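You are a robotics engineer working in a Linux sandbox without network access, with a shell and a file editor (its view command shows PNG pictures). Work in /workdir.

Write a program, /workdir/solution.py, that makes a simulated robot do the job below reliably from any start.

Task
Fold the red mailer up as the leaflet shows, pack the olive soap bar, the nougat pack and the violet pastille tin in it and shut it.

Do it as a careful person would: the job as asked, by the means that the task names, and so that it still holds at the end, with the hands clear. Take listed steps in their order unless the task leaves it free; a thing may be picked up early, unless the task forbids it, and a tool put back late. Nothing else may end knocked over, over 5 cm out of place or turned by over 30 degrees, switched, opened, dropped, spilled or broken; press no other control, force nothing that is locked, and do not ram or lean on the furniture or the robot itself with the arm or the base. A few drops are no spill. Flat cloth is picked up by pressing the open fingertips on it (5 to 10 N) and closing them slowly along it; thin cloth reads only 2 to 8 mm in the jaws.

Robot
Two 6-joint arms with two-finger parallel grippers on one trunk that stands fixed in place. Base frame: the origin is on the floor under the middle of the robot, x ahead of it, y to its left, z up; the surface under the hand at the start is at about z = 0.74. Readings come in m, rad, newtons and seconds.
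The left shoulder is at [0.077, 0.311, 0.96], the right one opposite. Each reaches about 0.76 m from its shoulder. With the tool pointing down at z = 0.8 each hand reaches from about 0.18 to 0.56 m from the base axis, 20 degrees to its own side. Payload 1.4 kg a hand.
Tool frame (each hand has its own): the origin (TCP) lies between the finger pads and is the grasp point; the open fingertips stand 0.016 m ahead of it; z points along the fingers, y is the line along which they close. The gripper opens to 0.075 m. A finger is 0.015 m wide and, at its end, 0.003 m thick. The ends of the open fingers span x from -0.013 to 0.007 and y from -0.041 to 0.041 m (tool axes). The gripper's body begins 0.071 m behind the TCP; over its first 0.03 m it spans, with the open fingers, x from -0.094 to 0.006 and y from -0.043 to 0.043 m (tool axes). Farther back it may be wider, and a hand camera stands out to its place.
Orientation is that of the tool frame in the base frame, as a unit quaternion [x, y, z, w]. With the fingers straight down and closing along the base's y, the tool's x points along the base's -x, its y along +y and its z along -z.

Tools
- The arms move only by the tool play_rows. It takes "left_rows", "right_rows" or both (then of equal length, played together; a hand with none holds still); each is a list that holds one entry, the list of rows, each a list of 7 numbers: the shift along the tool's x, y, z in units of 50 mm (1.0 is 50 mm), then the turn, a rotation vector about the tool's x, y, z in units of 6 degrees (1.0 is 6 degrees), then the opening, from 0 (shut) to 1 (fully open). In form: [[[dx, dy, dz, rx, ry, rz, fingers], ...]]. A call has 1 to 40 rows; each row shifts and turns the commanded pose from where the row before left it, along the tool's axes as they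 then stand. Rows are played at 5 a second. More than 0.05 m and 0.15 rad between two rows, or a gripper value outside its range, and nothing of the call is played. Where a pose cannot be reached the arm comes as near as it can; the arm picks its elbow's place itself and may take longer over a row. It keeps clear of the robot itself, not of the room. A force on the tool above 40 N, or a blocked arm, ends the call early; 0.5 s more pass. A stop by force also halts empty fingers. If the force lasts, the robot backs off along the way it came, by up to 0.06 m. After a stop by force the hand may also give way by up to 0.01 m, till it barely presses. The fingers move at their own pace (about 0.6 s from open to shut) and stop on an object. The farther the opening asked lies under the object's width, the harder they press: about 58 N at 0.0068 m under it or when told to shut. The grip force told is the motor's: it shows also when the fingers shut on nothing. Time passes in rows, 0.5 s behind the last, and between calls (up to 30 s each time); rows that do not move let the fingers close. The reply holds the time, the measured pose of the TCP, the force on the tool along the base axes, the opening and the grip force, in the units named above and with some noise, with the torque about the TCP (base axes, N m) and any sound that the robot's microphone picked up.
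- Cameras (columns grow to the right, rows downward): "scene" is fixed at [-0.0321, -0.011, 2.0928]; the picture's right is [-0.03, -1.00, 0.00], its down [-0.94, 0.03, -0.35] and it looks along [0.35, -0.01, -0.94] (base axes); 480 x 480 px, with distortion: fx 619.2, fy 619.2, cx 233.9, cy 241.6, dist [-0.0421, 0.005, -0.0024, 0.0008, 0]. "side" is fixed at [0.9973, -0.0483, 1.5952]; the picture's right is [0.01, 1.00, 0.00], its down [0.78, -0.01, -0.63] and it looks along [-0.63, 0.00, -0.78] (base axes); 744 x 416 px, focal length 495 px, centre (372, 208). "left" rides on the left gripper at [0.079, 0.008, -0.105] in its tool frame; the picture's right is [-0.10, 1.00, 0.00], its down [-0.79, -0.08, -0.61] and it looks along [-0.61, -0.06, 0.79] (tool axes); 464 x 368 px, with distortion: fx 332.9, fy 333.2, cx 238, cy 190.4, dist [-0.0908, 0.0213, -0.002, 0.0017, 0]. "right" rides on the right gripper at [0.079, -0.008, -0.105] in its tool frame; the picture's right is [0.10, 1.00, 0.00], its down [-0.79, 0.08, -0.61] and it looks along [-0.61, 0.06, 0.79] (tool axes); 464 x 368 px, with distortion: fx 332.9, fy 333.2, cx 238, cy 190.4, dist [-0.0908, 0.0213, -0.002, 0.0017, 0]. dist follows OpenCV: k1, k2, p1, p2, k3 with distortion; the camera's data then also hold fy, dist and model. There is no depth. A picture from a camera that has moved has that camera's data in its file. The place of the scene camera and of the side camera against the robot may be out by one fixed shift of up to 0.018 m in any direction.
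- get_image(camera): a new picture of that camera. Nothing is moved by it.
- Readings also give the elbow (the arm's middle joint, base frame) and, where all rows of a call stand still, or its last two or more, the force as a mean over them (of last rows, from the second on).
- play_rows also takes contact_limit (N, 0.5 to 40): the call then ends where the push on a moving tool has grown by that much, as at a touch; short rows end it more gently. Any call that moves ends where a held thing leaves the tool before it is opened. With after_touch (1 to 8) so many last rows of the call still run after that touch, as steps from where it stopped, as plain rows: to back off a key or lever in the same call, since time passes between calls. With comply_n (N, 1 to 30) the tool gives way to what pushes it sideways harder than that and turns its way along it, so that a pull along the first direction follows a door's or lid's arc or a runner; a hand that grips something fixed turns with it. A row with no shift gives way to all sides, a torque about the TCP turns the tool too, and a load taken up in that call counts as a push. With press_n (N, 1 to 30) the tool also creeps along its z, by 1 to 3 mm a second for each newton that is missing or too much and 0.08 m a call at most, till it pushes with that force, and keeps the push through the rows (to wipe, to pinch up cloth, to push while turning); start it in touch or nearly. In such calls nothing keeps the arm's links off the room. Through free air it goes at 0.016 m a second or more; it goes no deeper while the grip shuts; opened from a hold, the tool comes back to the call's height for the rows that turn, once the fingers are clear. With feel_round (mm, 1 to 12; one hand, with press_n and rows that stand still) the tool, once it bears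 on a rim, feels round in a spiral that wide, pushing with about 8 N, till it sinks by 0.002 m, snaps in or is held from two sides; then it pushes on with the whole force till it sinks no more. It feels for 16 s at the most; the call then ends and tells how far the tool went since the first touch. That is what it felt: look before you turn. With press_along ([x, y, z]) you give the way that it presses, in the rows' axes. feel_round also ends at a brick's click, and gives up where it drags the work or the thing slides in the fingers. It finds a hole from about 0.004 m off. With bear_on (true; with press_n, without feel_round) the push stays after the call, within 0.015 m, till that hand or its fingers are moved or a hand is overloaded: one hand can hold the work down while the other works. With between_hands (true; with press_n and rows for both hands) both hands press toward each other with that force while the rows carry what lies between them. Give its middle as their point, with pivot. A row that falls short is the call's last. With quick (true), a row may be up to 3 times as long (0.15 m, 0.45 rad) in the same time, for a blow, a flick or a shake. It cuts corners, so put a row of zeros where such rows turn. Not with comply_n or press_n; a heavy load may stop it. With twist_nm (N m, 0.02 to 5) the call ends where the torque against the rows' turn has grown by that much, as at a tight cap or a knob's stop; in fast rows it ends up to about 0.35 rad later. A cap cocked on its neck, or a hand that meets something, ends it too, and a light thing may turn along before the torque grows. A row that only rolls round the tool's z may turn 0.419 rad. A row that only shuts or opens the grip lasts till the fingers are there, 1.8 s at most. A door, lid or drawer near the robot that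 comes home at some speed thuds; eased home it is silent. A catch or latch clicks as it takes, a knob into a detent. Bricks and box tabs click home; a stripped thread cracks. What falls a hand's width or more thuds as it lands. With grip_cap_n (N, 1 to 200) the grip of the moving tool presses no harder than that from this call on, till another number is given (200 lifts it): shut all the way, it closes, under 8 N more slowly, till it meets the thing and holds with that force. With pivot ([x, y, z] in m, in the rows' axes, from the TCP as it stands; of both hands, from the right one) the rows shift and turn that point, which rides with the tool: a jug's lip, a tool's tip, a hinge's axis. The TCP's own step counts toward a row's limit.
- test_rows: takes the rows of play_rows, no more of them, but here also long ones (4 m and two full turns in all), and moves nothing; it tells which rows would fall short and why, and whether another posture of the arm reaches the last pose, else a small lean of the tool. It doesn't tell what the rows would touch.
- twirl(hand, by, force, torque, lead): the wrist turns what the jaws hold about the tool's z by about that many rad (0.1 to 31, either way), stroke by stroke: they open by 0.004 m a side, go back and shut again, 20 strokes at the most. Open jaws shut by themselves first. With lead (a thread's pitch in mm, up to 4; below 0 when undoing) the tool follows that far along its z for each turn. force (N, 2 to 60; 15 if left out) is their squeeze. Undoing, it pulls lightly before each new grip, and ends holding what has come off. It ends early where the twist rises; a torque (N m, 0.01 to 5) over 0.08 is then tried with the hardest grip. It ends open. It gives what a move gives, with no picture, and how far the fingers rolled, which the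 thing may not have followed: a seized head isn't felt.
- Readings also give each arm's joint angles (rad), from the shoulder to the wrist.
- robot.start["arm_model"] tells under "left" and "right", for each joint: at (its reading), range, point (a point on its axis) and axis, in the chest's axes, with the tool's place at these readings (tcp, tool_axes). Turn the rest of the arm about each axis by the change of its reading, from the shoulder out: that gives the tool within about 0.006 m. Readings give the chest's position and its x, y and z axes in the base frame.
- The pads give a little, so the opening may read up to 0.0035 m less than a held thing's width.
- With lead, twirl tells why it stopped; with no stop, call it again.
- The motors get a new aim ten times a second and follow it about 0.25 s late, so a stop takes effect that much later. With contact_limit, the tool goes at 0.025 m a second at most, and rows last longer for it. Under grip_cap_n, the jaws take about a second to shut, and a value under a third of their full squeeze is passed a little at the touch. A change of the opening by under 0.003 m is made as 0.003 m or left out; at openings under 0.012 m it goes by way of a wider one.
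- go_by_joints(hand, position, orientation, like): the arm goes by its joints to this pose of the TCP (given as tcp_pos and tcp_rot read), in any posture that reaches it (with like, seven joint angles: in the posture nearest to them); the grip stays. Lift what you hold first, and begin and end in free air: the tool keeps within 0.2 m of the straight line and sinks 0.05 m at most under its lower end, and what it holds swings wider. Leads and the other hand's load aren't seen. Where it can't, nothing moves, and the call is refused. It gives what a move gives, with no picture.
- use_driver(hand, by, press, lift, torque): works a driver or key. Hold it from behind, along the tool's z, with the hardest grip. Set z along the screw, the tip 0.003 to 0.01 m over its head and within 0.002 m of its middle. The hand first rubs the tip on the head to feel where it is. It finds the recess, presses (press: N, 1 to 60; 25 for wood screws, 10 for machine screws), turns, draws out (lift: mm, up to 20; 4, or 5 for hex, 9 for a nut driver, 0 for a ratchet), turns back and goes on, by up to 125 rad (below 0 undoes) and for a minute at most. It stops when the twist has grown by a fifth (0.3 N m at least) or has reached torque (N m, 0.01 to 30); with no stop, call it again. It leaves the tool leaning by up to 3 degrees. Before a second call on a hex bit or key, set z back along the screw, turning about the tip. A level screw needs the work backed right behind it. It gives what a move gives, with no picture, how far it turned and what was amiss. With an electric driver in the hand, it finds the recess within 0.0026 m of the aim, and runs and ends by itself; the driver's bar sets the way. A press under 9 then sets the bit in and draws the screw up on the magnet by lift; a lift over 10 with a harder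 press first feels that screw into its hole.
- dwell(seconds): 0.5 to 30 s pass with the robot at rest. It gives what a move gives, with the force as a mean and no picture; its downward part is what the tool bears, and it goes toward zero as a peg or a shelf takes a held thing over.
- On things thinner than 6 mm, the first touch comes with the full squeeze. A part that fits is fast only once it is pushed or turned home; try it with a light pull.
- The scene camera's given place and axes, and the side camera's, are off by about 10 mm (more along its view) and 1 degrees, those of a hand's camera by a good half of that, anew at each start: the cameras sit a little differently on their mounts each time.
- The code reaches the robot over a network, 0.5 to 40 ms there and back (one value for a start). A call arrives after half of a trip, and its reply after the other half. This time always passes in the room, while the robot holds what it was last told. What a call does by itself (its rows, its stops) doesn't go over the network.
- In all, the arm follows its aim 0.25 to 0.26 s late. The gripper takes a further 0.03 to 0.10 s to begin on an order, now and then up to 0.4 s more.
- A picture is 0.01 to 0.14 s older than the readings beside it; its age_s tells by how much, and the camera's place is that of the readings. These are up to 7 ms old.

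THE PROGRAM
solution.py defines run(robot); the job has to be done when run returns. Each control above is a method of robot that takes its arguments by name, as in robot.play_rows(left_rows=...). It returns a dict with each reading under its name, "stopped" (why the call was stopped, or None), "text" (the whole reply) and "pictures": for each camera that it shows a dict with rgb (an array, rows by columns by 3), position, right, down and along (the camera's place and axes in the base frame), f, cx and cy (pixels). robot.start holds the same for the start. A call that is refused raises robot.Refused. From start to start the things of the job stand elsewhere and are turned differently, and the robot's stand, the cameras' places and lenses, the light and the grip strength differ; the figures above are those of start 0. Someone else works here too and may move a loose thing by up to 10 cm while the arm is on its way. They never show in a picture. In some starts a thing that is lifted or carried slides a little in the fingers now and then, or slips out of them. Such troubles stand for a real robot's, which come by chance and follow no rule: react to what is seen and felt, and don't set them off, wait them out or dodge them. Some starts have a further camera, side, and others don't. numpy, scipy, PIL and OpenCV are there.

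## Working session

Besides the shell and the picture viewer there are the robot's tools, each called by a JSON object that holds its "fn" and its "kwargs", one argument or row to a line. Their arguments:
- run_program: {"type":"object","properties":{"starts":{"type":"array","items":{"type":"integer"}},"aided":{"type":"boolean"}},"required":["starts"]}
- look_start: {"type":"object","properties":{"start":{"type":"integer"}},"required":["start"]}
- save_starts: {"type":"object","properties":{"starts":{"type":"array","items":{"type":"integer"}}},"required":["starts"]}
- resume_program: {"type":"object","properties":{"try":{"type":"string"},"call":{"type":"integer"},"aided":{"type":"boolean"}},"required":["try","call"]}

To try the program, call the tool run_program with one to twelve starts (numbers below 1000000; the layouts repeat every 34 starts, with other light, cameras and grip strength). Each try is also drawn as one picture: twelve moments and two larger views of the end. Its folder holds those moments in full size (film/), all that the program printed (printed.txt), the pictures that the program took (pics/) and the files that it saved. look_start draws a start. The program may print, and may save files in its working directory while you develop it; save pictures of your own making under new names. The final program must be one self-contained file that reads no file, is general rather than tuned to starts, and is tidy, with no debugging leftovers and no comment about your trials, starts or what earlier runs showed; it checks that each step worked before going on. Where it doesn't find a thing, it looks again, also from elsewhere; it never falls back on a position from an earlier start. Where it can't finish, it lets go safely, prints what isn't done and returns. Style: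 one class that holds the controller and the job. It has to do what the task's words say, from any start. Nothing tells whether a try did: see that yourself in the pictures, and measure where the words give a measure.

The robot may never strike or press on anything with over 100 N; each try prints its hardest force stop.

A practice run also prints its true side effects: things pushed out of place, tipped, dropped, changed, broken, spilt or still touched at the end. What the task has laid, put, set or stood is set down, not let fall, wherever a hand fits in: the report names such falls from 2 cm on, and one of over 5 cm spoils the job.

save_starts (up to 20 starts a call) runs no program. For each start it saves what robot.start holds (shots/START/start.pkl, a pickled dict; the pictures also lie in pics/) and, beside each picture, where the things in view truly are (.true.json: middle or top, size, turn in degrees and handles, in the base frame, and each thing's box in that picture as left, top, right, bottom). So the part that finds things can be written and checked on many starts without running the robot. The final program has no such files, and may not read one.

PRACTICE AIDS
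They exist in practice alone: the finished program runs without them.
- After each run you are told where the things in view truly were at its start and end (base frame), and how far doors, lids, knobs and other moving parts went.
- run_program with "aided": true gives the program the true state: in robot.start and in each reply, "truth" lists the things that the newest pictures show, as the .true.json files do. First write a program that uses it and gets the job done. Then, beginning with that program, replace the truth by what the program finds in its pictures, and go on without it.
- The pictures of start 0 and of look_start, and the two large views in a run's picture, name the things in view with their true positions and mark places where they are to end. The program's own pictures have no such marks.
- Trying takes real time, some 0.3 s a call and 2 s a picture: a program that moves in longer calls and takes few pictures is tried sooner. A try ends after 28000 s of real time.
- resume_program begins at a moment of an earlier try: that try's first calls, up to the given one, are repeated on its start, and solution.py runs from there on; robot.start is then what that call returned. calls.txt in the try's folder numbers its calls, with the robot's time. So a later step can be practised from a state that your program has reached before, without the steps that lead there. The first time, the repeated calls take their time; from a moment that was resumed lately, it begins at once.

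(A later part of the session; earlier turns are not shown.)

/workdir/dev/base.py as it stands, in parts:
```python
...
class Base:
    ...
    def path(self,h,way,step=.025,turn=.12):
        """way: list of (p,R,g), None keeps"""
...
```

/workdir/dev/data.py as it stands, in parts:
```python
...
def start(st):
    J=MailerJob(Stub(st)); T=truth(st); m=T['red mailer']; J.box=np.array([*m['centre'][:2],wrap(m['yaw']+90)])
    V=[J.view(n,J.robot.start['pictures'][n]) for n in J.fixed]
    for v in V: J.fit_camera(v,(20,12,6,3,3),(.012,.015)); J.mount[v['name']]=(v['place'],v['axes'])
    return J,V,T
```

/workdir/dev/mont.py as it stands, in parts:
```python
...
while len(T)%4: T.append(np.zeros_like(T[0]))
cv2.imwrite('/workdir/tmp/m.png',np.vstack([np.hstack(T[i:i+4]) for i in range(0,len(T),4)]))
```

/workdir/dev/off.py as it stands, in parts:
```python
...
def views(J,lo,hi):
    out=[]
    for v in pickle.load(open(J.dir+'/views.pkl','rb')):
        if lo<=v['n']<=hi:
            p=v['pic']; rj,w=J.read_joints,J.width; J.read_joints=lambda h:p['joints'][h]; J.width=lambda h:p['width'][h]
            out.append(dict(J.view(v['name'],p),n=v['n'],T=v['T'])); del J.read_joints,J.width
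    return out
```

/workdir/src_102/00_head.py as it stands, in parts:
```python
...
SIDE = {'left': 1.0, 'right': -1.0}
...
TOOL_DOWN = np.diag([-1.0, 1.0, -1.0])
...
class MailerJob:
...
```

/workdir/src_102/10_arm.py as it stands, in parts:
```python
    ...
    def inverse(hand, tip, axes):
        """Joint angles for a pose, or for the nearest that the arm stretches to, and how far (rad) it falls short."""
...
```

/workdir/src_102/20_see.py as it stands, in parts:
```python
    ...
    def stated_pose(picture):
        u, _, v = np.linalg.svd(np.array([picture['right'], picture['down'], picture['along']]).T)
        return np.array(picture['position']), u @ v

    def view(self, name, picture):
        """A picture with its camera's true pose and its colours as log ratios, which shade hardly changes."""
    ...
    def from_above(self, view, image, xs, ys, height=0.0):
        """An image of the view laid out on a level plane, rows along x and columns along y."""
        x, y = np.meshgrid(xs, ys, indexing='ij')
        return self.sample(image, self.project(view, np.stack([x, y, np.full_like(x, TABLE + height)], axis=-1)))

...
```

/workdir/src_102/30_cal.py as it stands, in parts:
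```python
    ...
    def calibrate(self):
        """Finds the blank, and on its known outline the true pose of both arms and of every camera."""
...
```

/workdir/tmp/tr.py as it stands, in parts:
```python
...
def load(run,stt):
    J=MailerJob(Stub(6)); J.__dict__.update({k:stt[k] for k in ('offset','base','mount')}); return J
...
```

View /workdir/runs/103_start10232/film.png

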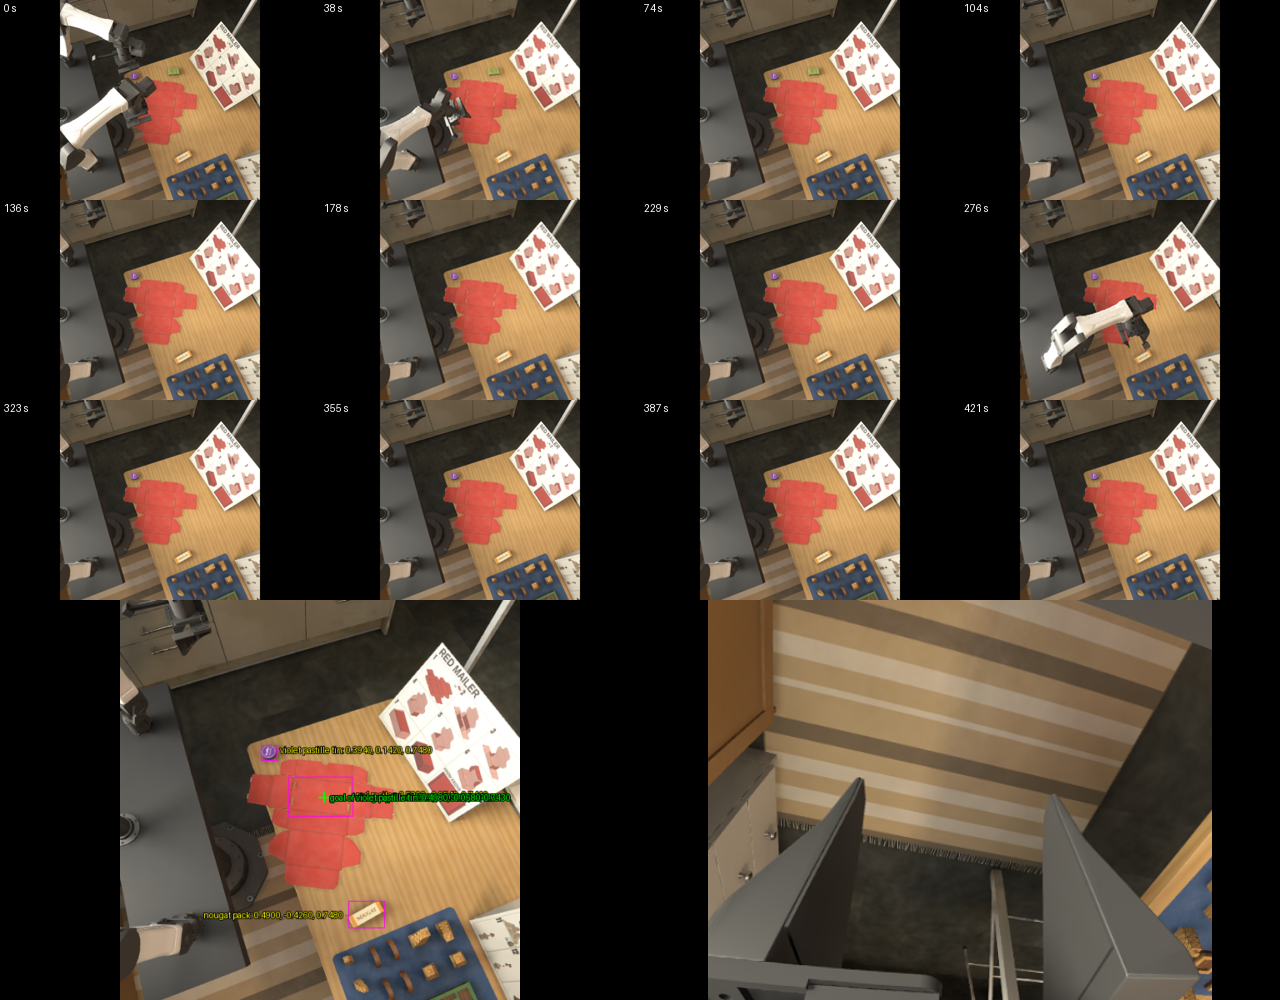

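```bash
cd /workdir && cat src/25_table.py && cat tmp/rp.py && cat src/30_cal.py
```

```text
    # ------------------------------------------------------------------ the table and the goods

    def survey(self, views):
        """Finds the bare strip of table round the blank: its near, left and right ends and the leaflet's foot."""
        cell = 0.004
        xs, ys = np.arange(0.08, 1.0, cell), np.arange(-0.7, 0.7, cell)
        bare = np.zeros((len(xs), len(ys)))
        for view in views:
            red_green, green_blue, green = np.moveaxis(view['colour'], -1, 0)
            off = np.maximum(np.abs(red_green) / 0.08, np.abs(green_blue) / 0.12)
            votes = 0.9 * ((off < 1) & (np.abs(green) < 0.45)) - 1.1 * ((off > 1.7) | (green < -1.1))
            bare += self.from_above(view, votes * ~(view['red'] | view['hidden']), xs, ys)

        def end(votes, start, way):
            """The index up to which the votes, counted from a start, are most for bare table."""
            return start + way * int(np.cumsum(votes[start::way]).argmax())

        i, j = np.searchsorted(xs, self.at(0.04, 0, 0)[0]), np.searchsorted(ys, self.at(0.04, 0, 0)[1])
        rows = slice(i - 15, i + 35)
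        for _ in range(2):
            right, left = (end(bare[rows].sum(axis=0), j, way) for way in (-1, 1))
            near = end(bare[:, right:left].sum(axis=1), i, -1)
            rows = slice(near, i + 35)
        self.near, self.left, self.right = xs[near], ys[left], ys[right]
        beyond = cv2.blur(bare, (5, 1))
        foot = np.array([xs[end(beyond[:, k] + 0.05, near + int(0.41 / cell), 1)] for k in range(right, left + 1)])
        self.far = np.stack([ys[right:left + 1], minimum_filter(median_filter(foot, 41), 5)], axis=1)

    def room_on_table(self, points):
        """How far points keep from the table's near and left edges, from the mat and from the leaflet."""
        x, y = points[..., 0], points[..., 1]
        return np.array([x - self.near, self.left - y, y - self.right, np.interp(y, *self.far.T) - x])

    def clutter(self, without=None):
        """Points on what stands about: the parts on the mat, the leaflets that lean back behind, and the goods."""
        x, y = np.meshgrid(np.arange(self.near, 0.9, 0.008), np.arange(-0.72, 0.5, 0.008))
        foot = np.where(y < self.right, self.near + 0.4, np.interp(y, *self.far.T))
        mat = y < self.right
        for pose in self.goods.values():
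            mat &= np.hypot(x - pose[0], y - pose[1]) > 0.07
        height = np.maximum(0.068 * mat, np.minimum(2 * (x - foot), 0.27) * (y < self.left))
        points = [np.stack([x, y, TABLE + height * part], axis=-1)[height > 0] for part in (0.3, 0.65, 1)]
        for name, pose in self.goods.items():
            outline = self.outline(name, pose)
            points += [np.linspace(outline, outline.mean(axis=0), 4).reshape(-1, 3)] * (name != without)
        return np.vstack(points)

    @staticmethod
    def outline(name, pose, top=THICK):
        """Points round the top face of one of the goods at a pose (x, y, heading of its length)."""
        width, length, _ = GOODS[name]
        around = np.arange(24) * np.pi / 12
        ring = np.stack([np.cos(around), np.sin(around)], axis=1)
        if width != length:
            ring /= np.abs(ring).max(axis=1)[:, None]
        return np.c_[ring * [length / 2, width / 2], np.zeros(24)] @ turn('z', pose[2]).T + [*pose[:2], TABLE + top]

    @staticmethod
    def likeness(name, view, inside):
        """For each pixel, from -1 to 1, how much it looks like one of the goods; 0 where the robot is in the way.

        Inside the box no table shows, and the red card tints the goods. An overexposed channel only gives a bound."""
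        def distance(colours):
            errors = (view['colour'] - np.array(colours)[:, None, None]).astype('f')
            errors[..., :2] *= ~view['glaring'] | (errors[..., :2] > 0)
            errors[..., 2] *= np.where(errors[..., 2] > 0, 0.3, 0.15)
            return np.linalg.norm(errors * [1, 0.8, 1], axis=-1).min(axis=0)

        tints = np.outer(range(1 + 2 * inside), [0.1, -0.02, -0.3])
        others = [(0.61, -0.26, -0.5), (0.9, -0.15, -1.3)] if inside else [
            (0, 0, 0), (0, 0, -0.6), (0.3, -0.13, -0.3), (0.61, -0.26, -0.5), (-0.24, -0.38, -0.8),
            (-0.26, -0.42, 0.55), (-0.55, -0.9, -0.7)]
        mine = distance([colour + tint for colour in GOODS[name][2] for tint in tints])
        rest = distance(others + [GOODS[other][2][0] + tint for other in GOODS if other != name for tint in tints])
        return np.clip(2 * (rest - mine) / (rest + mine), -1, 1) * ~view['hidden']

    def screened(self, view, point):
        """Where in a view the panels are that stand between the camera and a point."""
        between = {name: (axes, origin) for name, (axes, origin) in self.frames().items()
                   if (view['place'] - origin) @ axes[:, 2] * ((point - origin) @ axes[:, 2]) < 0}
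        return self.silhouette(view, between) > 0

    def mouth(self, view):
        """Where in a view the open top of the box is."""
        corners = np.array([self.at(a * 0.051, b * 0.084, 0.064) for a, b in ((1, 1), (1, -1), (-1, -1), (-1, 1))])
        pixels = np.round(self.project(view, corners)).astype('i')
        return cv2.fillConvexPoly(np.zeros(view['red'].shape, 'u1'), pixels, 1) > 0

    def spot(self, name, views, around=None, inside=False):
        """The pose of one of the goods on the strip, near a place, or in the box; None if it doesn't show."""
        cell, half, top, strict = 0.003, 22, THICK + CARD * inside, 1 if around is None or inside else 0.4
        low, high = ([self.near, self.right], [self.near + 0.5, self.left]) if around is None else (
            around[:2] - 0.13, around[:2] + 0.13)
        xs, ys = (np.arange(a - half * cell, b + half * cell, cell) for a, b in zip(low, high))
        images = [self.likeness(name, view, inside) * (self.mouth(view) if inside else 1) for view in views]
        if around is not None:
            point = np.r_[around[:2], TABLE + top]
            images = [image * ~self.screened(view, point) for view, image in zip(views, images)]
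        evidence = np.sum([self.from_above(view, image, xs, ys, top) for view, image in zip(views, images)], axis=0)
        room = self.room_on_table(np.stack(np.meshgrid(xs, ys, indexing='ij'), axis=-1))
        on_table = (np.moveaxis(room, 0, -1) > [-0.012, -0.012, -0.025, 0.01]).all(axis=-1)
        evidence = np.where(on_table, evidence, np.minimum(evidence, 0)).astype('f')
        orange = [np.clip(10 * view['colour'][..., 1] - 0.35, -0.35, 1) * ~view['hidden'] for view in views]
        orange = sum(self.from_above(view, image, xs, ys, top) for view, image in zip(views, orange)).astype('f')
        best = (0.15 * GOODS[name][0] * GOODS[name][1] / cell ** 2, None)
        for heading in range(0, 180, 10):
            shape, middle = np.zeros((2, 2 * half + 1, 2 * half + 1), 'f')
            for image, share in ((shape, 1), (middle, 0.76)):
                corners = self.outline(name, (0, 0, 0)) * [share, 1, 1] @ turn('z', heading).T
                cv2.fillPoly(image, [np.round(corners[:, 1::-1] / cell + half).astype('i')], 1)
            rim = strict * (cv2.dilate(shape, np.ones((7, 7), 'u1')) - shape)
            scores = (cv2.matchTemplate(evidence, shape, cv2.TM_CCORR)
                      - cv2.matchTemplate(np.maximum(evidence, 0), rim, cv2.TM_CCORR))
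            if name == 'nougat pack' and around is None:
                scores *= cv2.matchTemplate(orange, shape - middle, cv2.TM_CCORR) > 5
            for x, y, _ in self.decoys[name] * (around is None):
                scores *= np.hypot(xs[half:-half, None] - x, ys[half:-half] - y) > 0.03
            _, score, _, (j, i) = cv2.minMaxLoc(scores)
            if score > best[0]:
                best = (score, np.array([xs[i + half], ys[j + half], heading]))
        if best[1] is None:
            return None
        xs, ys = (np.arange(-0.075, 0.075, 0.0015) + centre for centre in best[1][:2])
        grid = np.stack([*np.meshgrid(xs, ys, indexing='ij'), np.ones((len(xs), len(ys)))], axis=-1).astype('f')
        images = [self.from_above(view, image, xs, ys, top) for view, image in zip(views, images)]

        def shapes(pose):
            upper, lower = self.outline(name, pose, top), self.outline(name, pose, top - THICK)
            for view in views:
                cast = lower + (view['place'] - lower) * THICK / (view['place'][2] - lower[0, 2])
                faces = ConvexHull(np.vstack([upper, cast])[:, :2]).equations.astype('f')
                yield np.clip(0.5 - (grid @ faces.T).max(axis=-1) / 0.003, 0, 1)

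        simplex = best[1] + np.vstack([np.zeros(3), np.diag([0.004, 0.004, 7])])
        pose = minimize(lambda pose: -sum((shape * image).sum() for shape, image in zip(shapes(pose), images)), best[1],
                        method='Nelder-Mead', options=dict(initial_simplex=simplex, maxfev=70)).x
        shown = max((shape * np.sign(image)).sum() / shape.sum() for shape, image in zip(shapes(pose), images))
        return pose if shown > 0.35 * strict ** 2 else None
import sys,glob,os,json,pickle,numpy as np
from PIL import Image
exec(''.join(open(f).read() for f in sorted(glob.glob('/workdir/src/*.py'))))
n=sys.argv[1]; d=f'/workdir/runs/086_start{n}/pics/'
class R: start=pickle.load(open(f'/workdir/shots/{n}/start.pkl','rb'))
fs={c:[f for f in sorted(glob.glob(d+f'*_{c}.png')) if not os.path.basename(f).startswith('000')] for c in('scene','side','left','right')}
class J(MailerJob):
    def travel(s,*a): pass
    def park(s,*a): pass
    def viewpoints(s,h,c): return [0]*6
    def look(s,c,f=None):
        f=f or fs[c].pop(0); p=dict(R.start['pictures'][c]); p.update({k:v for k,v in json.load(open(f[:-3]+'json')).items() if k in('position','right','down','along')}); p['rgb']=np.array(Image.open(f).convert('RGB'))
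        s.reading=dict(s.reading)
        for h in SIDE:
            if h==c:
                pl,ax=s.stated_pose(p); tool=ax@M[c][1].T; q=s.inverse(c,pl-tool@M[c][0],tool)[0]
            else: q=s.inverse(h,np.array([.25,.44*SIDE[h],.97]),TOOL_DOWN)[0]
            s.reading[f'{h}_joint angles']=np.insert(q,2,0); s.reading[f'{h}_grip_width']=.075
        return s.view(c,p)
j=J(R); M=dict(j.mount); j.calibrate(); np.set_printoptions(precision=3,suppress=True,linewidth=200)
print(n,'box',j.box,'near',j.near,'L',j.left,'R',j.right,'far',j.far[::20,1],'station',j.stations['blank'])
def at(k): 
    j.fit_mailer([j.look(c,glob.glob(d+f'{k+i:03d}_{c}.png')[0]) for i,c in enumerate(('scene','side'))],())
for k in map(int,sys.argv[2:]):
    try: at(k)
    except Hindered as e: print(e)
    w=np.array(j.way_of_blank()); l,g=j.nook_grip(w); print(k,'box',j.box,'lasts',l,'end',w[max(l-1,0)],g and {h:g[h][0] for h in g}); print('   way',*w[::4])

    # ------------------------------------------------------------------ calibrating on the flat blank

    @staticmethod
    def lean(yaw=0.0, pitch=0.0, roll=0.0):
        """Tool axes: at zero the fingers point down and close along y, with the camera toward the robot.

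        Roll tips the pads so that the fingers point to the left; pitch points them away from the camera."""
        return turn('z', yaw) @ turn('x', roll) @ turn('y', -pitch) @ TOOL_DOWN

    def viewpoints(self, hand, count):
        """Poses as unlike each other as may be from which a hand's camera sees much of the blank."""
        s = SIDE[hand]
        place, axes = self.mount[hand]
        rim = np.vstack([self.rim[name][0] @ frame.T + origin for name, (frame, origin) in self.frames().items()
                         if name not in ('floor', 'back', 'lid')])
        choices = []
        for yaw, (tilt, way), distance, a in itertools.product(
                range(-150, 61, 30), [(0, 0), (35, 0), (35, -50), (35, -100), (55, -100), (35, 60)],
                (0.22, 0.27, 0.32), (-0.02, 0.08)):
            tool = turn([np.sin(np.radians(s * way)), -np.cos(np.radians(way)), 0], tilt) @ self.lean(s * yaw)
            gaze = tool @ [-0.42, 0, 0.91]
            camera = self.at(a, 0, 0) - distance * gaze
            tip = camera - tool @ place
            joints, room = self.motor_joints(hand, tip, tool)
            seen = (rim - camera) @ tool @ axes
            x, y = seen[:, :2].T / np.maximum(seen[:, 2], 1e-3)
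            shown = ((np.abs(x) < 0.65) & (y > -0.55) & (y < np.where(np.abs(x) < 0.2, 0.3, -0.05))).mean()
            clear = tip[2] > TABLE + 0.09 and camera[2] > TABLE + 0.13 and camera[0] > 0.22 and 0.27 < tip[0] < 0.54
            if clear and s * tip[1] > -0.22 and room > 0.15 and joints[2] > 1 and gaze[2] < -0.6 and shown > 0.4:
                choices.append((shown, joints, (tip, tool, 1.0)))
        chosen = [max(choices, key=lambda choice: choice[0])] if choices else []
        while 0 < len(chosen) < min(count, len(choices)):
            chosen.append(max(choices, key=lambda choice: choice[0] * min(
                np.linalg.norm((choice[1] - other[1]) * [1, 1, 1, 2, 2, 1]) for other in chosen)))
        route = chosen[:1]
        while len(route) < len(chosen):
            route.append(min((choice for choice in chosen if not any(choice is done for done in route)),
                             key=lambda choice: np.abs(choice[1] - route[-1][1]).max()))
        return [choice[2] for choice in route]

    def fingertips(self, views):
        """Pixels of the two open fingertips, where the pictures of one hand show them against colour."""
        colour = np.max([view['light'][..., 0] - view['light'][..., 2] for view in views], axis=0)
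        grey = (colour < 0.45 * np.median(colour[:150])).astype('u1')
        found = []
        for y in (-0.039, 0.039):
            point = np.array([0.0045, y, 0.0])
            column, line = self.project(views[0], point, self.mount[views[0]['name']]).astype(int)
            window = cv2.morphologyEx(grey[line - 40:line + 50, column - 35:column + 35], cv2.MORPH_OPEN,
                                      np.ones((3, 3), 'u1'))
            lines, columns = np.nonzero(window)
            if len(lines) > 100 and lines.min() > 2:
                found.append((point, np.array([columns[lines < lines.min() + 2].mean() + column - 35,
                                               lines.min() - 0.5 + line - 40])))
        return found

    def solve_calibration(self, shots, stated, tips):
        """Joint offsets, camera mounts and the blank's pose that best explain what the hands' cameras saw.

        A shot is a view, its camera's pose in the blank's frame and the whitener of that pose's error.
        Gives each shot's misfit."""
        guess = self.box.copy()
        arm = np.r_[np.radians([0.6, 0.6, 0.6, 4, 1.5, 2.5]), [0.005] * 3, [0.007] * 3, [0.003] * 3, [0.008] * 2]
        slack = np.r_[arm, arm, 0.03, 0.03, 3]

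        def apply(x):
            for hand, part in zip(SIDE, x[:-3].reshape(2, -1)):
                self.offset[hand] = part[:6]
                self.mount[hand] = (stated[hand][0] + part[6:9], spin(part[9:12]) @ stated[hand][1])
                # The readings are about right straight ahead of the shoulder, whatever the joints' offsets.
                ahead = np.array([0.35, 0.3 * SIDE[hand], 0.85])
                tilt = spin([*part[15:], 0])
                tip = self.forward(hand, self.inverse(hand, ahead, TOOL_DOWN)[0] + part[:6])[0]
                self.base[hand] = (ahead + part[12:15] - tilt @ tip, tilt)
            self.box = guess + x[-3:]

        def errors(x):
            apply(x)
            heading, found = turn('z', self.box[2]), []
            for view, (place, axes), whitener in shots:
                self.place_camera(view)
                found.append(whitener @ np.r_[heading.T @ (view['place'] - self.at(0, 0, 0)) - place,
                                              spin_of(heading.T @ view['axes'] @ axes.T)])
            for view, point, pixel in tips:
                found.append((self.project(view, point, self.mount[view['name']]) - pixel) / 1.5)
            return np.concatenate(found)

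        x = least_squares(lambda x: np.r_[errors(x), x / slack], np.zeros(len(slack)), x_scale=slack).x
        x = least_squares(lambda x: np.r_[3 * self.robust(errors(x) / 3), x / slack], x, x_scale=slack).x
        misfits = np.sqrt(np.mean(errors(x)[:6 * len(shots)].reshape(-1, 6) ** 2, axis=1))
        for hand in SIDE:
            self.goal[hand] = (*self.true_pose(hand, self.inverse(hand, *self.sent[hand])[0]), *self.goal[hand][2:])
        return misfits

    def shot(self, view, rough):
        """A hand's view of the blank with the camera's pose against it, or None where too little of it shows."""
        if rough:
            seen, _ = self.find_blank([view])
            if abs(wrap(seen[2] - self.box[2])) < 15:
                back = turn('z', self.box[2] - seen[2])
                view['place'] = self.at(0, 0, 0) + back @ (view['place'] - [seen[0], seen[1], TABLE])
                view['axes'] = back @ view['axes']
        information = self.fit_camera(view, (30, 20, 12, 6, 3, 3), (0.015, 0.06))
        if view['matched'] < 60 or view['missed'] > 0.25 * view['matched']:
            return None
        heading = turn('z', self.box[2])
        both = np.kron(np.eye(2), heading)
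        spread = both.T @ np.linalg.inv(information + np.eye(6)) @ both + np.diag([0.0007] * 3 + [0.002] * 3) ** 2
        return (view, (heading.T @ (view['place'] - self.at(0, 0, 0)), heading.T @ view['axes']),
                np.linalg.cholesky(np.linalg.inv(spread)).T)

    def calibrate(self):
        """Finds the blank, and on its known outline the true pose of both arms and of every camera."""
        stated = dict(self.mount)
        self.park(*SIDE)
        fixed = [self.look(name) for name in self.fixed]
        self.box, _ = self.find_blank(fixed)
        shots, tips, close = [], [], []
        for hand in SIDE:
            views = []
            for pose in self.viewpoints(hand, 6):
                self.travel(hand, pose)
                views.append(self.look(hand))
                shot = self.shot(views[-1], rough=not any(done[0]['name'] == hand for done in shots))
                if shot:
                    shots.append(shot)
                    self.solve_calibration(shots, stated, tips)
            tips += [(views[0], *tip) for tip in self.fingertips(views)]
            close += views
            self.park(hand)
        while True:
            if any(sum(shot[0]['name'] == hand for shot in shots) < 3 for hand in SIDE):
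                self.mount = stated
                raise Hindered('the cameras do not agree on the blank')
            misfits = self.solve_calibration(shots, stated, tips)
            if misfits.max() < 3:
                break
            del shots[misfits.argmax()]
        for view in fixed:
            self.fit_camera(view, (20, 12, 6, 3, 3), (0.012, 0.015))
            self.mount[view['name']] = (view['place'], view['axes'])
        for view in close:
            self.place_camera(view)
        for view in fixed + close:
            view['hidden'] = self.robot_mask(view)
        self.survey(fixed + close)
        space = self.free_space(self.clutter())
        self.stations = {name: self.plan_station(name, space) for name in STATIONS}
```

View /workdir/runs/103_start10232/pics/040_side.png

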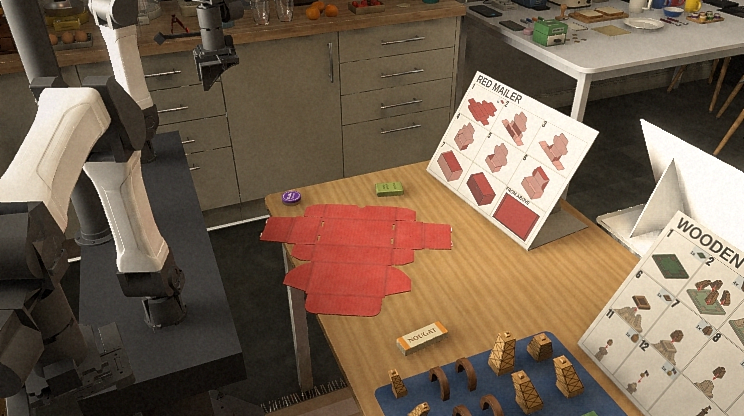

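{"fn": "save_starts", "kwargs": {
  "starts": [10232]
}}

```text
shots/10232: start.pkl, pics/000_scene.true.json, pics/000_right.true.json, pics/000_left.true.json, pics/000_side.true.json
```

```bash
cd /workdir && cat src/20_see.py | head -190; ls shots | tr '\n' ' '
```

```text
    # ------------------------------------------------------------------ the mailer's model

    @staticmethod
    def rim_points():
        """For each panel, points along its outline with the way out of the panel at each."""
        rim = {}
        for name, (_, _, _, outline) in PANELS.items():
            sense = np.sign(cv2.contourArea(outline[:, :2].astype('f'), oriented=True))
            points, ways = [], []
            for a, b in zip(outline, np.roll(outline, -1, axis=0)):
                length = np.linalg.norm(b - a)
                count = max(1, int(length / 0.004) - 1)
                points += [a + (b - a) * (i + 1) / (count + 1) for i in range(count)]
                ways += [sense * np.cross(b - a, [0, 0, 1]) / length] * count
            rim[name] = (np.array(points), np.array(ways))
        return rim

    def frames(self, box=None, fold=None):
        """For each panel, the rotation and shift that take points of the flat pattern to where they are.

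        The floor's own angle is its tilt about the back crease."""
        box = self.box if box is None else box
        fold = fold or self.fold
        frames = {}
        for name, (parent, way, crease, _) in PANELS.items():
            if parent is None:
                axes, origin = turn('z', box[2]), np.array([box[0], box[1], TABLE + CARD / 2])
            else:
                axes, origin = frames[parent]
            bend = turn([way[1], -way[0], 0], fold[name])
            frames[name] = (axes @ bend, origin + axes @ (crease * (way - bend @ way)))
        return frames

    def at(self, a, b, z):
        """A place of the mailer's frame in the base frame."""
        return np.array([self.box[0], self.box[1], TABLE]) + turn('z', self.box[2]) @ [a, b, z]

    # ------------------------------------------------------------------ pictures

    @staticmethod
    def stated_pose(picture):
        u, _, v = np.linalg.svd(np.array([picture['right'], picture['down'], picture['along']]).T)
        return np.array(picture['position']), u @ v

    def view(self, name, picture):
        """A picture with its camera's true pose and its colours as log ratios, which shade hardly changes."""
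        light = cv2.GaussianBlur(picture['rgb'].astype('f'), (0, 0), 0.6) + 4
        red_green, green_blue = np.log(light[..., 0] / light[..., 1]), np.log(light[..., 1] / light[..., 2])
        wood = (red_green > 0.08) & (red_green < 0.5) & (green_blue > np.maximum(0.24, red_green - 0.03))
        colour, glaring = np.dstack([red_green, green_blue, np.log(light[..., 1])]), light[..., :2] > 250
        pink = (red_green > 0.36) & (green_blue > -0.05) & (light[..., 0] > 190)
        view = dict(picture, name=name, light=light, glaring=glaring, red_green=red_green, ground=wood,
                    red=(pink | (red_green > 0.56) & (green_blue > -0.2)) & (red_green - green_blue > 0.3),
                    joints={hand: self.read_joints(hand) for hand in SIDE},
                    width={hand: self.width(hand) for hand in SIDE})
        self.place_camera(view)
        view['hidden'] = self.robot_mask(view)
        xs, ys = np.arange(0.25, 0.6, 0.005), np.arange(-0.3, 0.3, 0.005)
        table = np.stack([self.from_above(view, image, xs, ys) for image in
                          (*np.moveaxis(colour, -1, 0), wood & ~view['hidden'], ~glaring[..., 0])], axis=-1)
        table = table[table[..., 3] > 0.99]
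        if len(table) > 300:
            unspoilt = table[table[:, 4] > 0.99] if table[:, 4].sum() > 50 else table
            self.wood[name] = np.r_[np.median(unspoilt[:, 0]), np.median(table[:, 1:3], axis=0)]
        view['colour'] = colour - self.wood[name]
        return view

    def robot_mask(self, view):
        """Where in a view the robot may be in the way."""
        mask = np.zeros(view['red'].shape, 'u1')
        cube = np.array(list(itertools.product((-1, 1), repeat=3)))
        parts = [cube * [0.17, 0.44, 0.03] + [0, 0, 0.845]]
        for hand, joints in view['joints'].items():
            tip, axes = self.true_pose(hand, joints)
            fingers = self.finger_points(view['width'][hand] / JAW)
            pieces = [fingers[fingers[:, 1] * side > 0] for side in (-1, 1)]
            if hand != view['name']:
                pieces += np.split(self.body_points(), [126, 158])
                chain = self.forward(hand, joints + self.offset[hand])[2]
                parts += [np.vstack([a + size * cube, b + size * cube])
                          for a, b, size in zip(chain, chain[1:], (0.045, 0.036, 0.048, 0.038))]
            margin = 0.002 if hand == view['name'] else 0.007
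            parts += [(tip + piece @ axes.T + margin * cube[:, None]).reshape(-1, 3) for piece in pieces]
        for points in parts:
            points = points[(points - view['place']) @ view['axes'][:, 2] > 0.03]
            if len(points) > 2:
                cv2.fillConvexPoly(mask, cv2.convexHull(np.round(self.project(view, points)).astype('i')), 1)
        return mask > 0

    def place_camera(self, view):
        name = view['name']
        tip, tool = self.true_pose(name, view['joints'][name]) if name in SIDE else (np.zeros(3), np.eye(3))
        view['place'], view['axes'] = tip + tool @ self.mount[name][0], tool @ self.mount[name][1]

    def look(self, name):
        return self.view(name, self.take(self.robot.get_image(camera=name))['pictures'][name])

    @staticmethod
    def project(view, points, pose=None):
        """Pixels of points; those behind the camera or far to its side come out well off the picture."""
        place, axes = pose or (view['place'], view['axes'])
        seen = (points - place) @ axes
        depth = np.maximum(seen[..., 2], 0.005)
        x, y = np.clip(seen[..., 0] / depth, -5, 5), np.clip(seen[..., 1] / depth, -5, 5)
        k1, k2, p1, p2, k3 = view.get('dist', np.zeros(5))
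        r2 = np.minimum(x * x + y * y, 1.5)
        radial = 1 + r2 * (k1 + r2 * (k2 + r2 * k3))
        x, y = x * radial + 2 * p1 * x * y + p2 * (r2 + 2 * x * x), y * radial + p1 * (r2 + 2 * y * y) + 2 * p2 * x * y
        return np.stack([view['f'] * x + view['cx'], view.get('fy', view['f']) * y + view['cy']], axis=-1)

    @staticmethod
    def sample(image, pixels):
        return map_coordinates(image.astype('f', copy=False), [pixels[..., 1], pixels[..., 0]], order=1)

    def from_above(self, view, image, xs, ys, height=0.0):
        """An image of the view laid out on a level plane, rows along x and columns along y."""
        x, y = np.meshgrid(xs, ys, indexing='ij')
        return self.sample(image, self.project(view, np.stack([x, y, np.full_like(x, TABLE + height)], axis=-1)))

    def silhouette(self, view, frames):
        """Where the mailer shows in a view, with its panels placed as in frames."""
        outlines = [PANELS[name][3] @ axes.T + origin for name, (axes, origin) in frames.items()]
        mask = np.zeros(view['red'].shape, 'u1')
        if not outlines:
            return mask
        pixels = np.round(self.project(view, np.vstack(outlines)) * 8).astype('i')
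        for polygon in np.split(pixels, np.cumsum([len(outline) for outline in outlines])[:-1]):
            cv2.fillPoly(mask, [polygon], 1, shift=3)
        return mask

    def edges(self, view, frames, reach):
        """Matches the model's outline with the nearest places, within reach pixels, where red gives way to table.

        Gives each match's panel, its point in the flat pattern, the pixel found and the edge's normal there."""
        names, flat, points, out = [], [], [], []
        for index, (name, (axes, origin)) in enumerate(frames.items()):
            rim, ways = self.rim[name]
            face = rim + [0, 0, np.sign((view['place'] - origin) @ axes[:, 2]) * CARD / 2]
            names.append(np.full(len(rim), index))
            flat.append(face)
            points.append(face @ axes.T + origin)
            out.append(np.stack([ways @ axes.T, np.cross(ways, [0, 0, 1]) @ axes.T], axis=1))
        names, flat, points, out = map(np.concatenate, (names, flat, points, out))
        pixels = self.project(view, points)
        across, along = (self.project(view, points + 0.001 * out[:, i]) - pixels for i in (0, 1))
        normal = along[:, ::-1] * [1, -1] / (np.linalg.norm(along, axis=1)[:, None] + 1e-9)
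        normal *= np.sign((normal * across).sum(axis=1))[:, None]
        mask = self.silhouette(view, frames)
        keep = ((pixels > 3) & (pixels < np.array(mask.shape[::-1]) - 4)).all(axis=1)
        keep &= (self.sample(mask, pixels + 3 * normal) < 0.3) & (self.sample(mask, pixels - 3 * normal) > 0.7)
        names, flat, pixels, normal = names[keep], flat[keep], pixels[keep], normal[keep]
        steps = np.arange(-reach - 4, reach + 4.1, 0.5)
        ray = pixels[:, None] + steps[None, :, None] * normal[:, None]
        shade, red, ground = (self.sample(view[key], ray) for key in ('red_green', 'red', 'ground'))
        drop = shade[:, 6:-10] - shade[:, 10:-6]
        on_table = np.maximum(ground[:, 12:-4], ground[:, 16:]) > 0.5
        score = drop * (red[:, 3:-13] > 0.5) * (red[:, 13:-3] < 0.5) * on_table
        steps = steps[8:-8]
        best = np.clip((score * (1 - 0.3 * np.abs(steps) / reach)).argmax(axis=1), 1, len(steps) - 2)
        each = np.arange(len(best))
        low, peak, high = (drop[each, best + i] for i in (-1, 0, 1))
        distance = steps[best] + 0.5 * np.clip((low - high) / np.minimum(2 * (low - 2 * peak + high), -1e-6), -1, 1)
        good = score[each, best] > 0.15
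        return names[good], flat[good], (pixels + distance[:, None] * normal)[good], normal[good]

    def misfit(self, view, frames, matches, pose=None):
        """How many pixels each matched point of the model lies from its edge."""
        names, flat, pixels, normal = matches
        axes, origin = (np.array(part)[names] for part in zip(*frames.values()))
        points = np.einsum('nij,nj->ni', axes, flat) + origin
        return ((self.project(view, points, pose) - pixels) * normal).sum(axis=1)

    def find_blank(self, views):
        """Place and heading of the flat blank from scratch, and the share of it that shows red there."""
        cell, half = 0.004, 70
        xs, ys = np.arange(-0.1, 1.1, cell), np.arange(-0.8, 0.8, cell)
        evidence = np.mean([self.from_above(view, view['red'].astype('f') - view['ground'], xs, ys, CARD)
                            for view in views], axis=0).astype('f')
        best = (-np.inf, None)
        for heading in range(-180, 180, 4):
            shape = np.zeros((2 * half + 1,) * 2, 'u1')
            for _, _, _, outline in PANELS.values():
                corners = (outline @ turn('z', heading).T)[:, 1::-1] / cell + half
                cv2.fillPoly(shape, [np.round(corners).astype('i')], 1)
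            pattern = 2 * shape.astype('f') - cv2.dilate(shape, np.ones((13, 13), 'u1'))
            _, score, _, (j, i) = cv2.minMaxLoc(cv2.matchTemplate(evidence, pattern, cv2.TM_CCORR))
            if score > best[0]:
                best = (score, np.array([xs[i + half], ys[j + half], heading]),
                        evidence[i:i + 2 * half + 1, j:j + 2 * half + 1][shape > 0].mean())
0 1 10 1000 1001 1002 1003 1004 1005 1006 1007 10232 11 12 123456 13 14 15 16 17 18 19 2 20 21 22 23 24 25 26 27 28 29 3 30 31 32 33 4 5 500001 51234 6 6801 6813 6814 6833 7 700003 77777 8 9 999999 
```

```bash
cd /workdir && ls runs | grep -E '^(085|086|103)_' | sed 's/.*start//' | tr '\n' ' '; nproc; cat > dev/rsurvey.py <<'EOF'
"""Replays calibration from a final run's pics; pickles the job and the survey's views. usage: rsurvey.py RUN_startN"""
import sys,glob,os,json,pickle,numpy as np
from PIL import Image
exec(''.join(open(f).read() for f in sorted(glob.glob('/workdir/src/*.py'))))
run=sys.argv[1]; n=run.split('start')[1]; d=f'/workdir/runs/{run}/pics/'
class R: start=pickle.load(open(f'/workdir/shots/{n}/start.pkl','rb'))
fs={c:[f for f in sorted(glob.glob(d+f'*_{c}.png'),key=lambda f:int(os.path.basename(f).split('_')[0])) if not os.path.basename(f).startswith('000')] for c in('scene','side','left','right')}
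class Done(Exception): pass
class J(MailerJob):
    def travel(s,*a): pass
    def park(s,*a): pass
    def viewpoints(s,h,c): return [0]*len(MailerJob.viewpoints(s,h,c))
    def look(s,c,f=None):
        f=f or fs[c].pop(0); p=dict(R.start['pictures'][c]); p.update({k:v for k,v in json.load(open(f[:-3]+'json')).items() if k in('position','right','down','along')}); p['rgb']=np.array(Image.open(f).convert('RGB'))
        s.reading=dict(s.reading)
        for h in SIDE:
            if h==c:
                pl,ax=s.stated_pose(p); tool=ax@M[c][1].T; q=s.inverse(c,pl-tool@M[c][0],tool)[0]
            else: q=s.inverse(h,np.array([.25,.44*SIDE[h],.97]),TOOL_DOWN)[0]
            s.reading[f'{h}_joint angles']=np.insert(q,2,0); s.reading[f'{h}_grip_width']=.075
        return s.view(c,p)
    def survey(s,views):
        MailerJob.survey(s,views)
        st={k:v for k,v in s.__dict__.items() if k not in('robot','reading')}
        pickle.dump((st,views),open(f'/workdir/tmp/sv_{n}.pkl','wb')); raise Done
j=J(R); M=dict(j.mount)
try: j.calibrate()
except Done: print(n,'box',np.round(j.box,3),'near %.3f L %.3f R %.3f'%(j.near,j.left,j.right),'far',np.round(j.far[::30,1],2))
EOF
export OMP_NUM_THREADS=1; time python3 dev/rsurvey.py 103_start10232
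```

```text
3402 3403 3404 3406 3408 3409 3410 3418 3420 3422 3428 3432 6801 6805 6807 6811 6812 6813 6814 6815 6816 6817 6819 6833 10201 10202 10203 10205 10209 10211 10212 10213 10214 10218 10232 10233 2
10232 box [ 4.98000e-01 -5.60000e-02 -1.17371e+02] near 0.420 L 0.204 R -0.420 far [1.   0.85 0.83 0.83 0.83 0.83]
real	0m10.494s
user	0m10.158s
sys	0m0.256s
```

```bash
cd /workdir && ls runs/103_start10232/film; cat > dev/svshow.py <<'EOF'
import sys,glob,pickle,numpy as np
exec(''.join(open(f).read() for f in sorted(glob.glob('/workdir/src/*.py'))))
rows=[]
for n in sys.argv[1:]:
    st,views=pickle.load(open(f'/workdir/tmp/sv_{n}.pkl','rb')); j=MailerJob.__new__(MailerJob); j.__dict__.update(st); j.survey(views)
    cell=.004; xs,ys=np.arange(.08,1,cell),np.arange(-.7,.7,cell)
    ims=[np.dstack([j.from_above(v,v['rgb'][...,c],xs,ys) for c in range(3)]) for v in views[:2]]
    vs=[]
    for view in views:
        red_green, green_blue, green = np.moveaxis(view['colour'], -1, 0)
        off = np.maximum(np.abs(red_green) / 0.08, np.abs(green_blue) / 0.12)
        votes = 0.9 * ((off < 1) & (np.abs(green) < 0.45)) - 1.1 * ((off > 1.7) | (green < -1.1))
        vs.append(j.from_above(view, votes * ~(view['red'] | view['hidden']), xs, ys))
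    b=np.sum(vs,0); ims.append(np.dstack([np.clip(-b*60,0,255),np.clip(b*60,0,255),0*b]))
    out=[]
    for im in ims:
        im=np.ascontiguousarray(im[::-1,::-1]).astype('u1'); P=lambda x,y:(int((ys[-1]-y)/cell),int((xs[-1]-x)/cell))
        pts=np.array([P(j.near,j.left),P(j.near,j.right)]+[P(x,y) for y,x in j.far])
        cv2.polylines(im,[pts],True,(0,255,255),1); cv2.putText(im,n,(3,12),0,.45,(255,255,255)); out.append(im)
    rows.append(np.hstack(out))
cv2.imwrite('/workdir/tmp/m.png',np.vstack(rows)[...,::-1])
EOF
python3 dev/svshow.py 10232; python3 -c "
import cv2; im=cv2.imread('/workdir/tmp/m.png'); cv2.imwrite('/workdir/tmp/m.png',cv2.resize(im,None,fx=1.5,fy=1.5))"
```

```text
00_0s.png
01_38s.png
02_74s.png
03_104s.png
04_136s.png
05_178s.png
06_229s.png
07_276s.png
08_323s.png
09_355s.png
10_387s.png
11_421s.png
```

View /workdir/tmp/m.png

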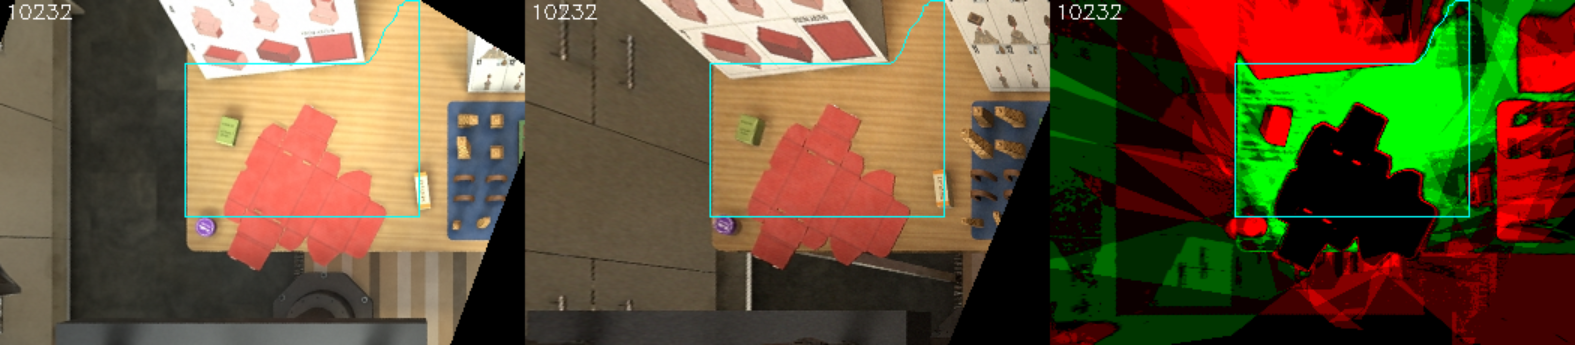

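```bash
cd /workdir && cat > solution.py <<'EOF'
def run(robot):
    s = robot.start
    print({k: v for k, v in s.items() if k.startswith('left')})
    for c in ('scene', 'side', 'left'):
        robot.get_image(camera=c)
EOF
```

```text
(no output)
```

{"fn": "resume_program", "kwargs": {
  "try": "103_start10232",
  "call": 52
}}

```text
start 10232: the program ran to its end; ended at 97 s after 3 calls; force stops 0; side effects: gift soap is still touched; picture: runs/105_start10232/film.png
truly, at the start (base frame, m): red mailer middle [0.5, -0.054, 0.741], turned 153.0 degrees; olive soap bar middle [0.646, 0.085, 0.748], turned -105.0 degrees; red mailer inside top [0.498, -0.058, 0.743], turned 153.0 degrees; nougat pack middle [0.49, -0.426, 0.748], turned -83.0 degrees; violet pastille tin middle [0.394, 0.142, 0.748], turned 63.0 degrees; red mailer right inner wall middle [0.327, 0.035, 0.741], turned to -0.0 degrees (shut 90.0, open 0.0); red mailer right wall top middle [0.357, 0.019, 0.741], turned to -0.0 degrees (shut 90.0, open 0.0); red mailer right front ear middle [0.437, 0.073, 0.741], turned to -0.0 degrees (shut 90.0, open 0.0); red mailer right outer wall middle [0.388, 0.003, 0.741], turned to -0.0 degrees (shut 90.0, open 0.0); red mailer right lid wing middle [0.329, -0.157, 0.741], turned to 0.0 degrees (shut 90.0, open 0.0); red mailer right back ear middle [0.36, -0.077, 0.741], turned to 0.0 degrees (shut 90.0, open 0.0); red mailer lid middle [0.422, -0.205, 0.741], turned to -0.0 degrees (shut 90.0, open 0.0); red mailer tuck flap middle [0.386, -0.276, 0.741], turned to -0.0 degrees (shut 90.0, open 0.0); red mailer front wall middle [0.539, 0.022, 0.741], turned to 0.0 degrees (shut 90.0, open 0.0); red mailer back wall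 middle [0.461, -0.13, 0.741], turned to -0.0 degrees (shut 90.0, open 0.0); red mailer left lid wing middle [0.516, -0.253, 0.741], turned to 0.0 degrees (shut 90.0, open 0.0)
truly, at the end (base frame, m): red mailer middle [0.5, -0.054, 0.741], turned 153.0 degrees; olive soap bar middle [0.598, 0.349, 0.754], turned -130.0 degrees; red mailer inside top [0.498, -0.058, 0.743], turned 153.0 degrees; nougat pack middle [0.49, -0.426, 0.748], turned -83.0 degrees; violet pastille tin middle [0.394, 0.142, 0.748], turned 63.0 degrees; red mailer right front ear middle [0.437, 0.073, 0.741], turned to -0.0 degrees (shut 90.0, open 0.0); red mailer front wall middle [0.539, 0.022, 0.741], turned to 0.0 degrees (shut 90.0, open 0.0); red mailer left front ear middle [0.639, -0.031, 0.741], turned to -0.0 degrees (shut 90.0, open 0.0); red mailer right outer wall middle [0.388, 0.003, 0.741], turned to -0.0 degrees (shut 90.0, open 0.0); red mailer right wall top middle [0.357, 0.019, 0.741], turned to -0.0 degrees (shut 90.0, open 0.0); red mailer right inner wall middle [0.327, 0.035, 0.741], turned to -0.0 degrees (shut 90.0, open 0.0)
truly, parts that move: red mailer right inner wall turns from 90 (shut) to 0 (open) degrees: -0 at the start, -0 to -0 on the way, -0 at the end; red mailer right wall top turns from 90 (shut) to 0 (open) degrees: -0 at the start, -0 to -0 on the way, -0 at the end; red mailer right front ear turns from 90 (shut) to 0 (open) degrees: -0 at the start, -0 to -0 on the way, -0 at the end; red mailer right outer wall turns from 90 (shut) to 0 (open) degrees: -0 at the start, -0 to -0 on the way, -0 at the end; red mailer right lid wing turns from 90 (shut) to 0 (open) degrees: 0 at the start, 0 to 0 on the way, 0 at the end; red mailer right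 back ear turns from 90 (shut) to 0 (open) degrees: 0 at the start, 0 to 0 on the way, 0 at the end; red mailer lid turns from 90 (shut) to 0 (open) degrees: -0 at the start, -0 to -0 on the way, -0 at the end; red mailer tuck flap turns from 90 (shut) to 0 (open) degrees: -0 at the start, -0 to -0 on the way, -0 at the end
{'left_tcp_pos': [0.5829, 0.364, 0.7691], 'left_tcp_rot': [0.328, 0.904, -0.076, 0.262], 'left_ft_force': [0.5, -0.1, 0.4], 'left_torque': [0.0, 0.05, 0.0], 'left_grip_width': 0.0456, 'left_grip_force': 11.6, 'left_joint angles': [-0.187, 0.949, 0.0, 1.321, 0.471, 1.176, -0.801], 'left_elbow': [0.2912, 0.344, 1.1141], "left joints allow a turn about the tool's z of": [1.222, -2.967]}
```

```bash
cd /workdir && cp tmp/final_102.py solution.py
```

```text
(no output)
```

{"fn": "save_starts", "kwargs": {
  "starts": [3402,3403,3404,3406,3408,3409,3410,3418,3420,3422,3428,3432,6805,6807,6811,6812,6815,6816,6817,6819]
}}

```text
shots/3402: start.pkl, pics/000_scene.true.json, pics/000_right.true.json, pics/000_left.true.json, pics/000_side.true.json
shots/3403: start.pkl, pics/000_scene.true.json, pics/000_right.true.json, pics/000_left.true.json, pics/000_side.true.json
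shots/3404: start.pkl, pics/000_scene.true.json, pics/000_right.true.json, pics/000_left.true.json, pics/000_side.true.json
shots/3406: start.pkl, pics/000_scene.true.json, pics/000_right.true.json, pics/000_left.true.json, pics/000_side.true.json
shots/3408: start.pkl, pics/000_scene.true.json, pics/000_right.true.json, pics/000_left.true.json, pics/000_side.true.json
shots/3409: start.pkl, pics/000_scene.true.json, pics/000_right.true.json, pics/000_left.true.json, pics/000_side.true.json
shots/3410: start.pkl, pics/000_scene.true.json, pics/000_right.true.json, pics/000_left.true.json, pics/000_side.true.json
shots/3418: start.pkl, pics/000_scene.true.json, pics/000_right.true.json, pics/000_left.true.json, pics/000_side.true.json
shots/3420: start.pkl, pics/000_scene.true.json, pics/000_right.true.json, pics/000_left.true.json, pics/000_side.true.json
shots/3422: start.pkl, pics/000_scene.true.json, pics/000_right.true.json, pics/000_left.true.json, pics/000_side.true.json
shots/3428: start.pkl, pics/000_scene.true.json, pics/000_right.true.json, pics/000_left.true.json, pics/000_side.true.json
shots/3432: start.pkl, pics/000_scene.true.json, pics/000_right.true.json, pics/000_left.true.json, pics/000_side.true.json
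shots/6805: start.pkl, pics/000_scene.true.json, pics/000_right.true.json, pics/000_left.true.json, pics/000_side.true.json
shots/6807: start.pkl, pics/000_scene.true.json, pics/000_right.true.json, pics/000_left.true.json, pics/000_side.true.json
shots/6811: start.pkl, pics/000_scene.true.json, pics/000_right.true.json, pics/000_left.true.json, pics/000_side.true.json
shots/6812: start.pkl, pics/000_scene.true.json, pics/000_right.true.json, pics/000_left.true.json, pics/000_side.true.json
shots/6815: start.pkl, pics/000_scene.true.json, pics/000_right.true.json, pics/000_left.true.json, pics/000_side.true.json
shots/6816: start.pkl, pics/000_scene.true.json, pics/000_right.true.json, pics/000_left.true.json, pics/000_side.true.json
shots/6817: start.pkl, pics/000_scene.true.json, pics/000_right.true.json, pics/000_left.true.json, pics/000_side.true.json
shots/6819: start.pkl, pics/000_scene.true.json, pics/000_right.true.json, pics/000_left.true.json, pics/000_side.true.json
```

{"fn": "save_starts", "kwargs": {
  "starts": [10201,10202,10203,10205,10209,10211,10212,10213,10214,10218,10233]
}}

```text
shots/10201: start.pkl, pics/000_scene.true.json, pics/000_right.true.json, pics/000_left.true.json, pics/000_side.true.json
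shots/10202: start.pkl, pics/000_scene.true.json, pics/000_right.true.json, pics/000_left.true.json, pics/000_side.true.json
shots/10203: start.pkl, pics/000_scene.true.json, pics/000_right.true.json, pics/000_left.true.json, pics/000_side.true.json
shots/10205: start.pkl, pics/000_scene.true.json, pics/000_right.true.json, pics/000_left.true.json, pics/000_side.true.json
shots/10209: start.pkl, pics/000_scene.true.json, pics/000_right.true.json, pics/000_left.true.json, pics/000_side.true.json
shots/10211: start.pkl, pics/000_scene.true.json, pics/000_right.true.json, pics/000_left.true.json, pics/000_side.true.json
shots/10212: start.pkl, pics/000_scene.true.json, pics/000_right.true.json, pics/000_left.true.json, pics/000_side.true.json
shots/10213: start.pkl, pics/000_scene.true.json, pics/000_right.true.json, pics/000_left.true.json, pics/000_side.true.json
shots/10214: start.pkl, pics/000_scene.true.json, pics/000_right.true.json, pics/000_left.true.json, pics/000_side.true.json
shots/10218: start.pkl, pics/000_scene.true.json, pics/000_right.true.json, pics/000_left.true.json, pics/000_side.true.json
shots/10233: start.pkl, pics/000_scene.true.json, pics/000_right.true.json, pics/000_left.true.json, pics/000_side.true.json
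```

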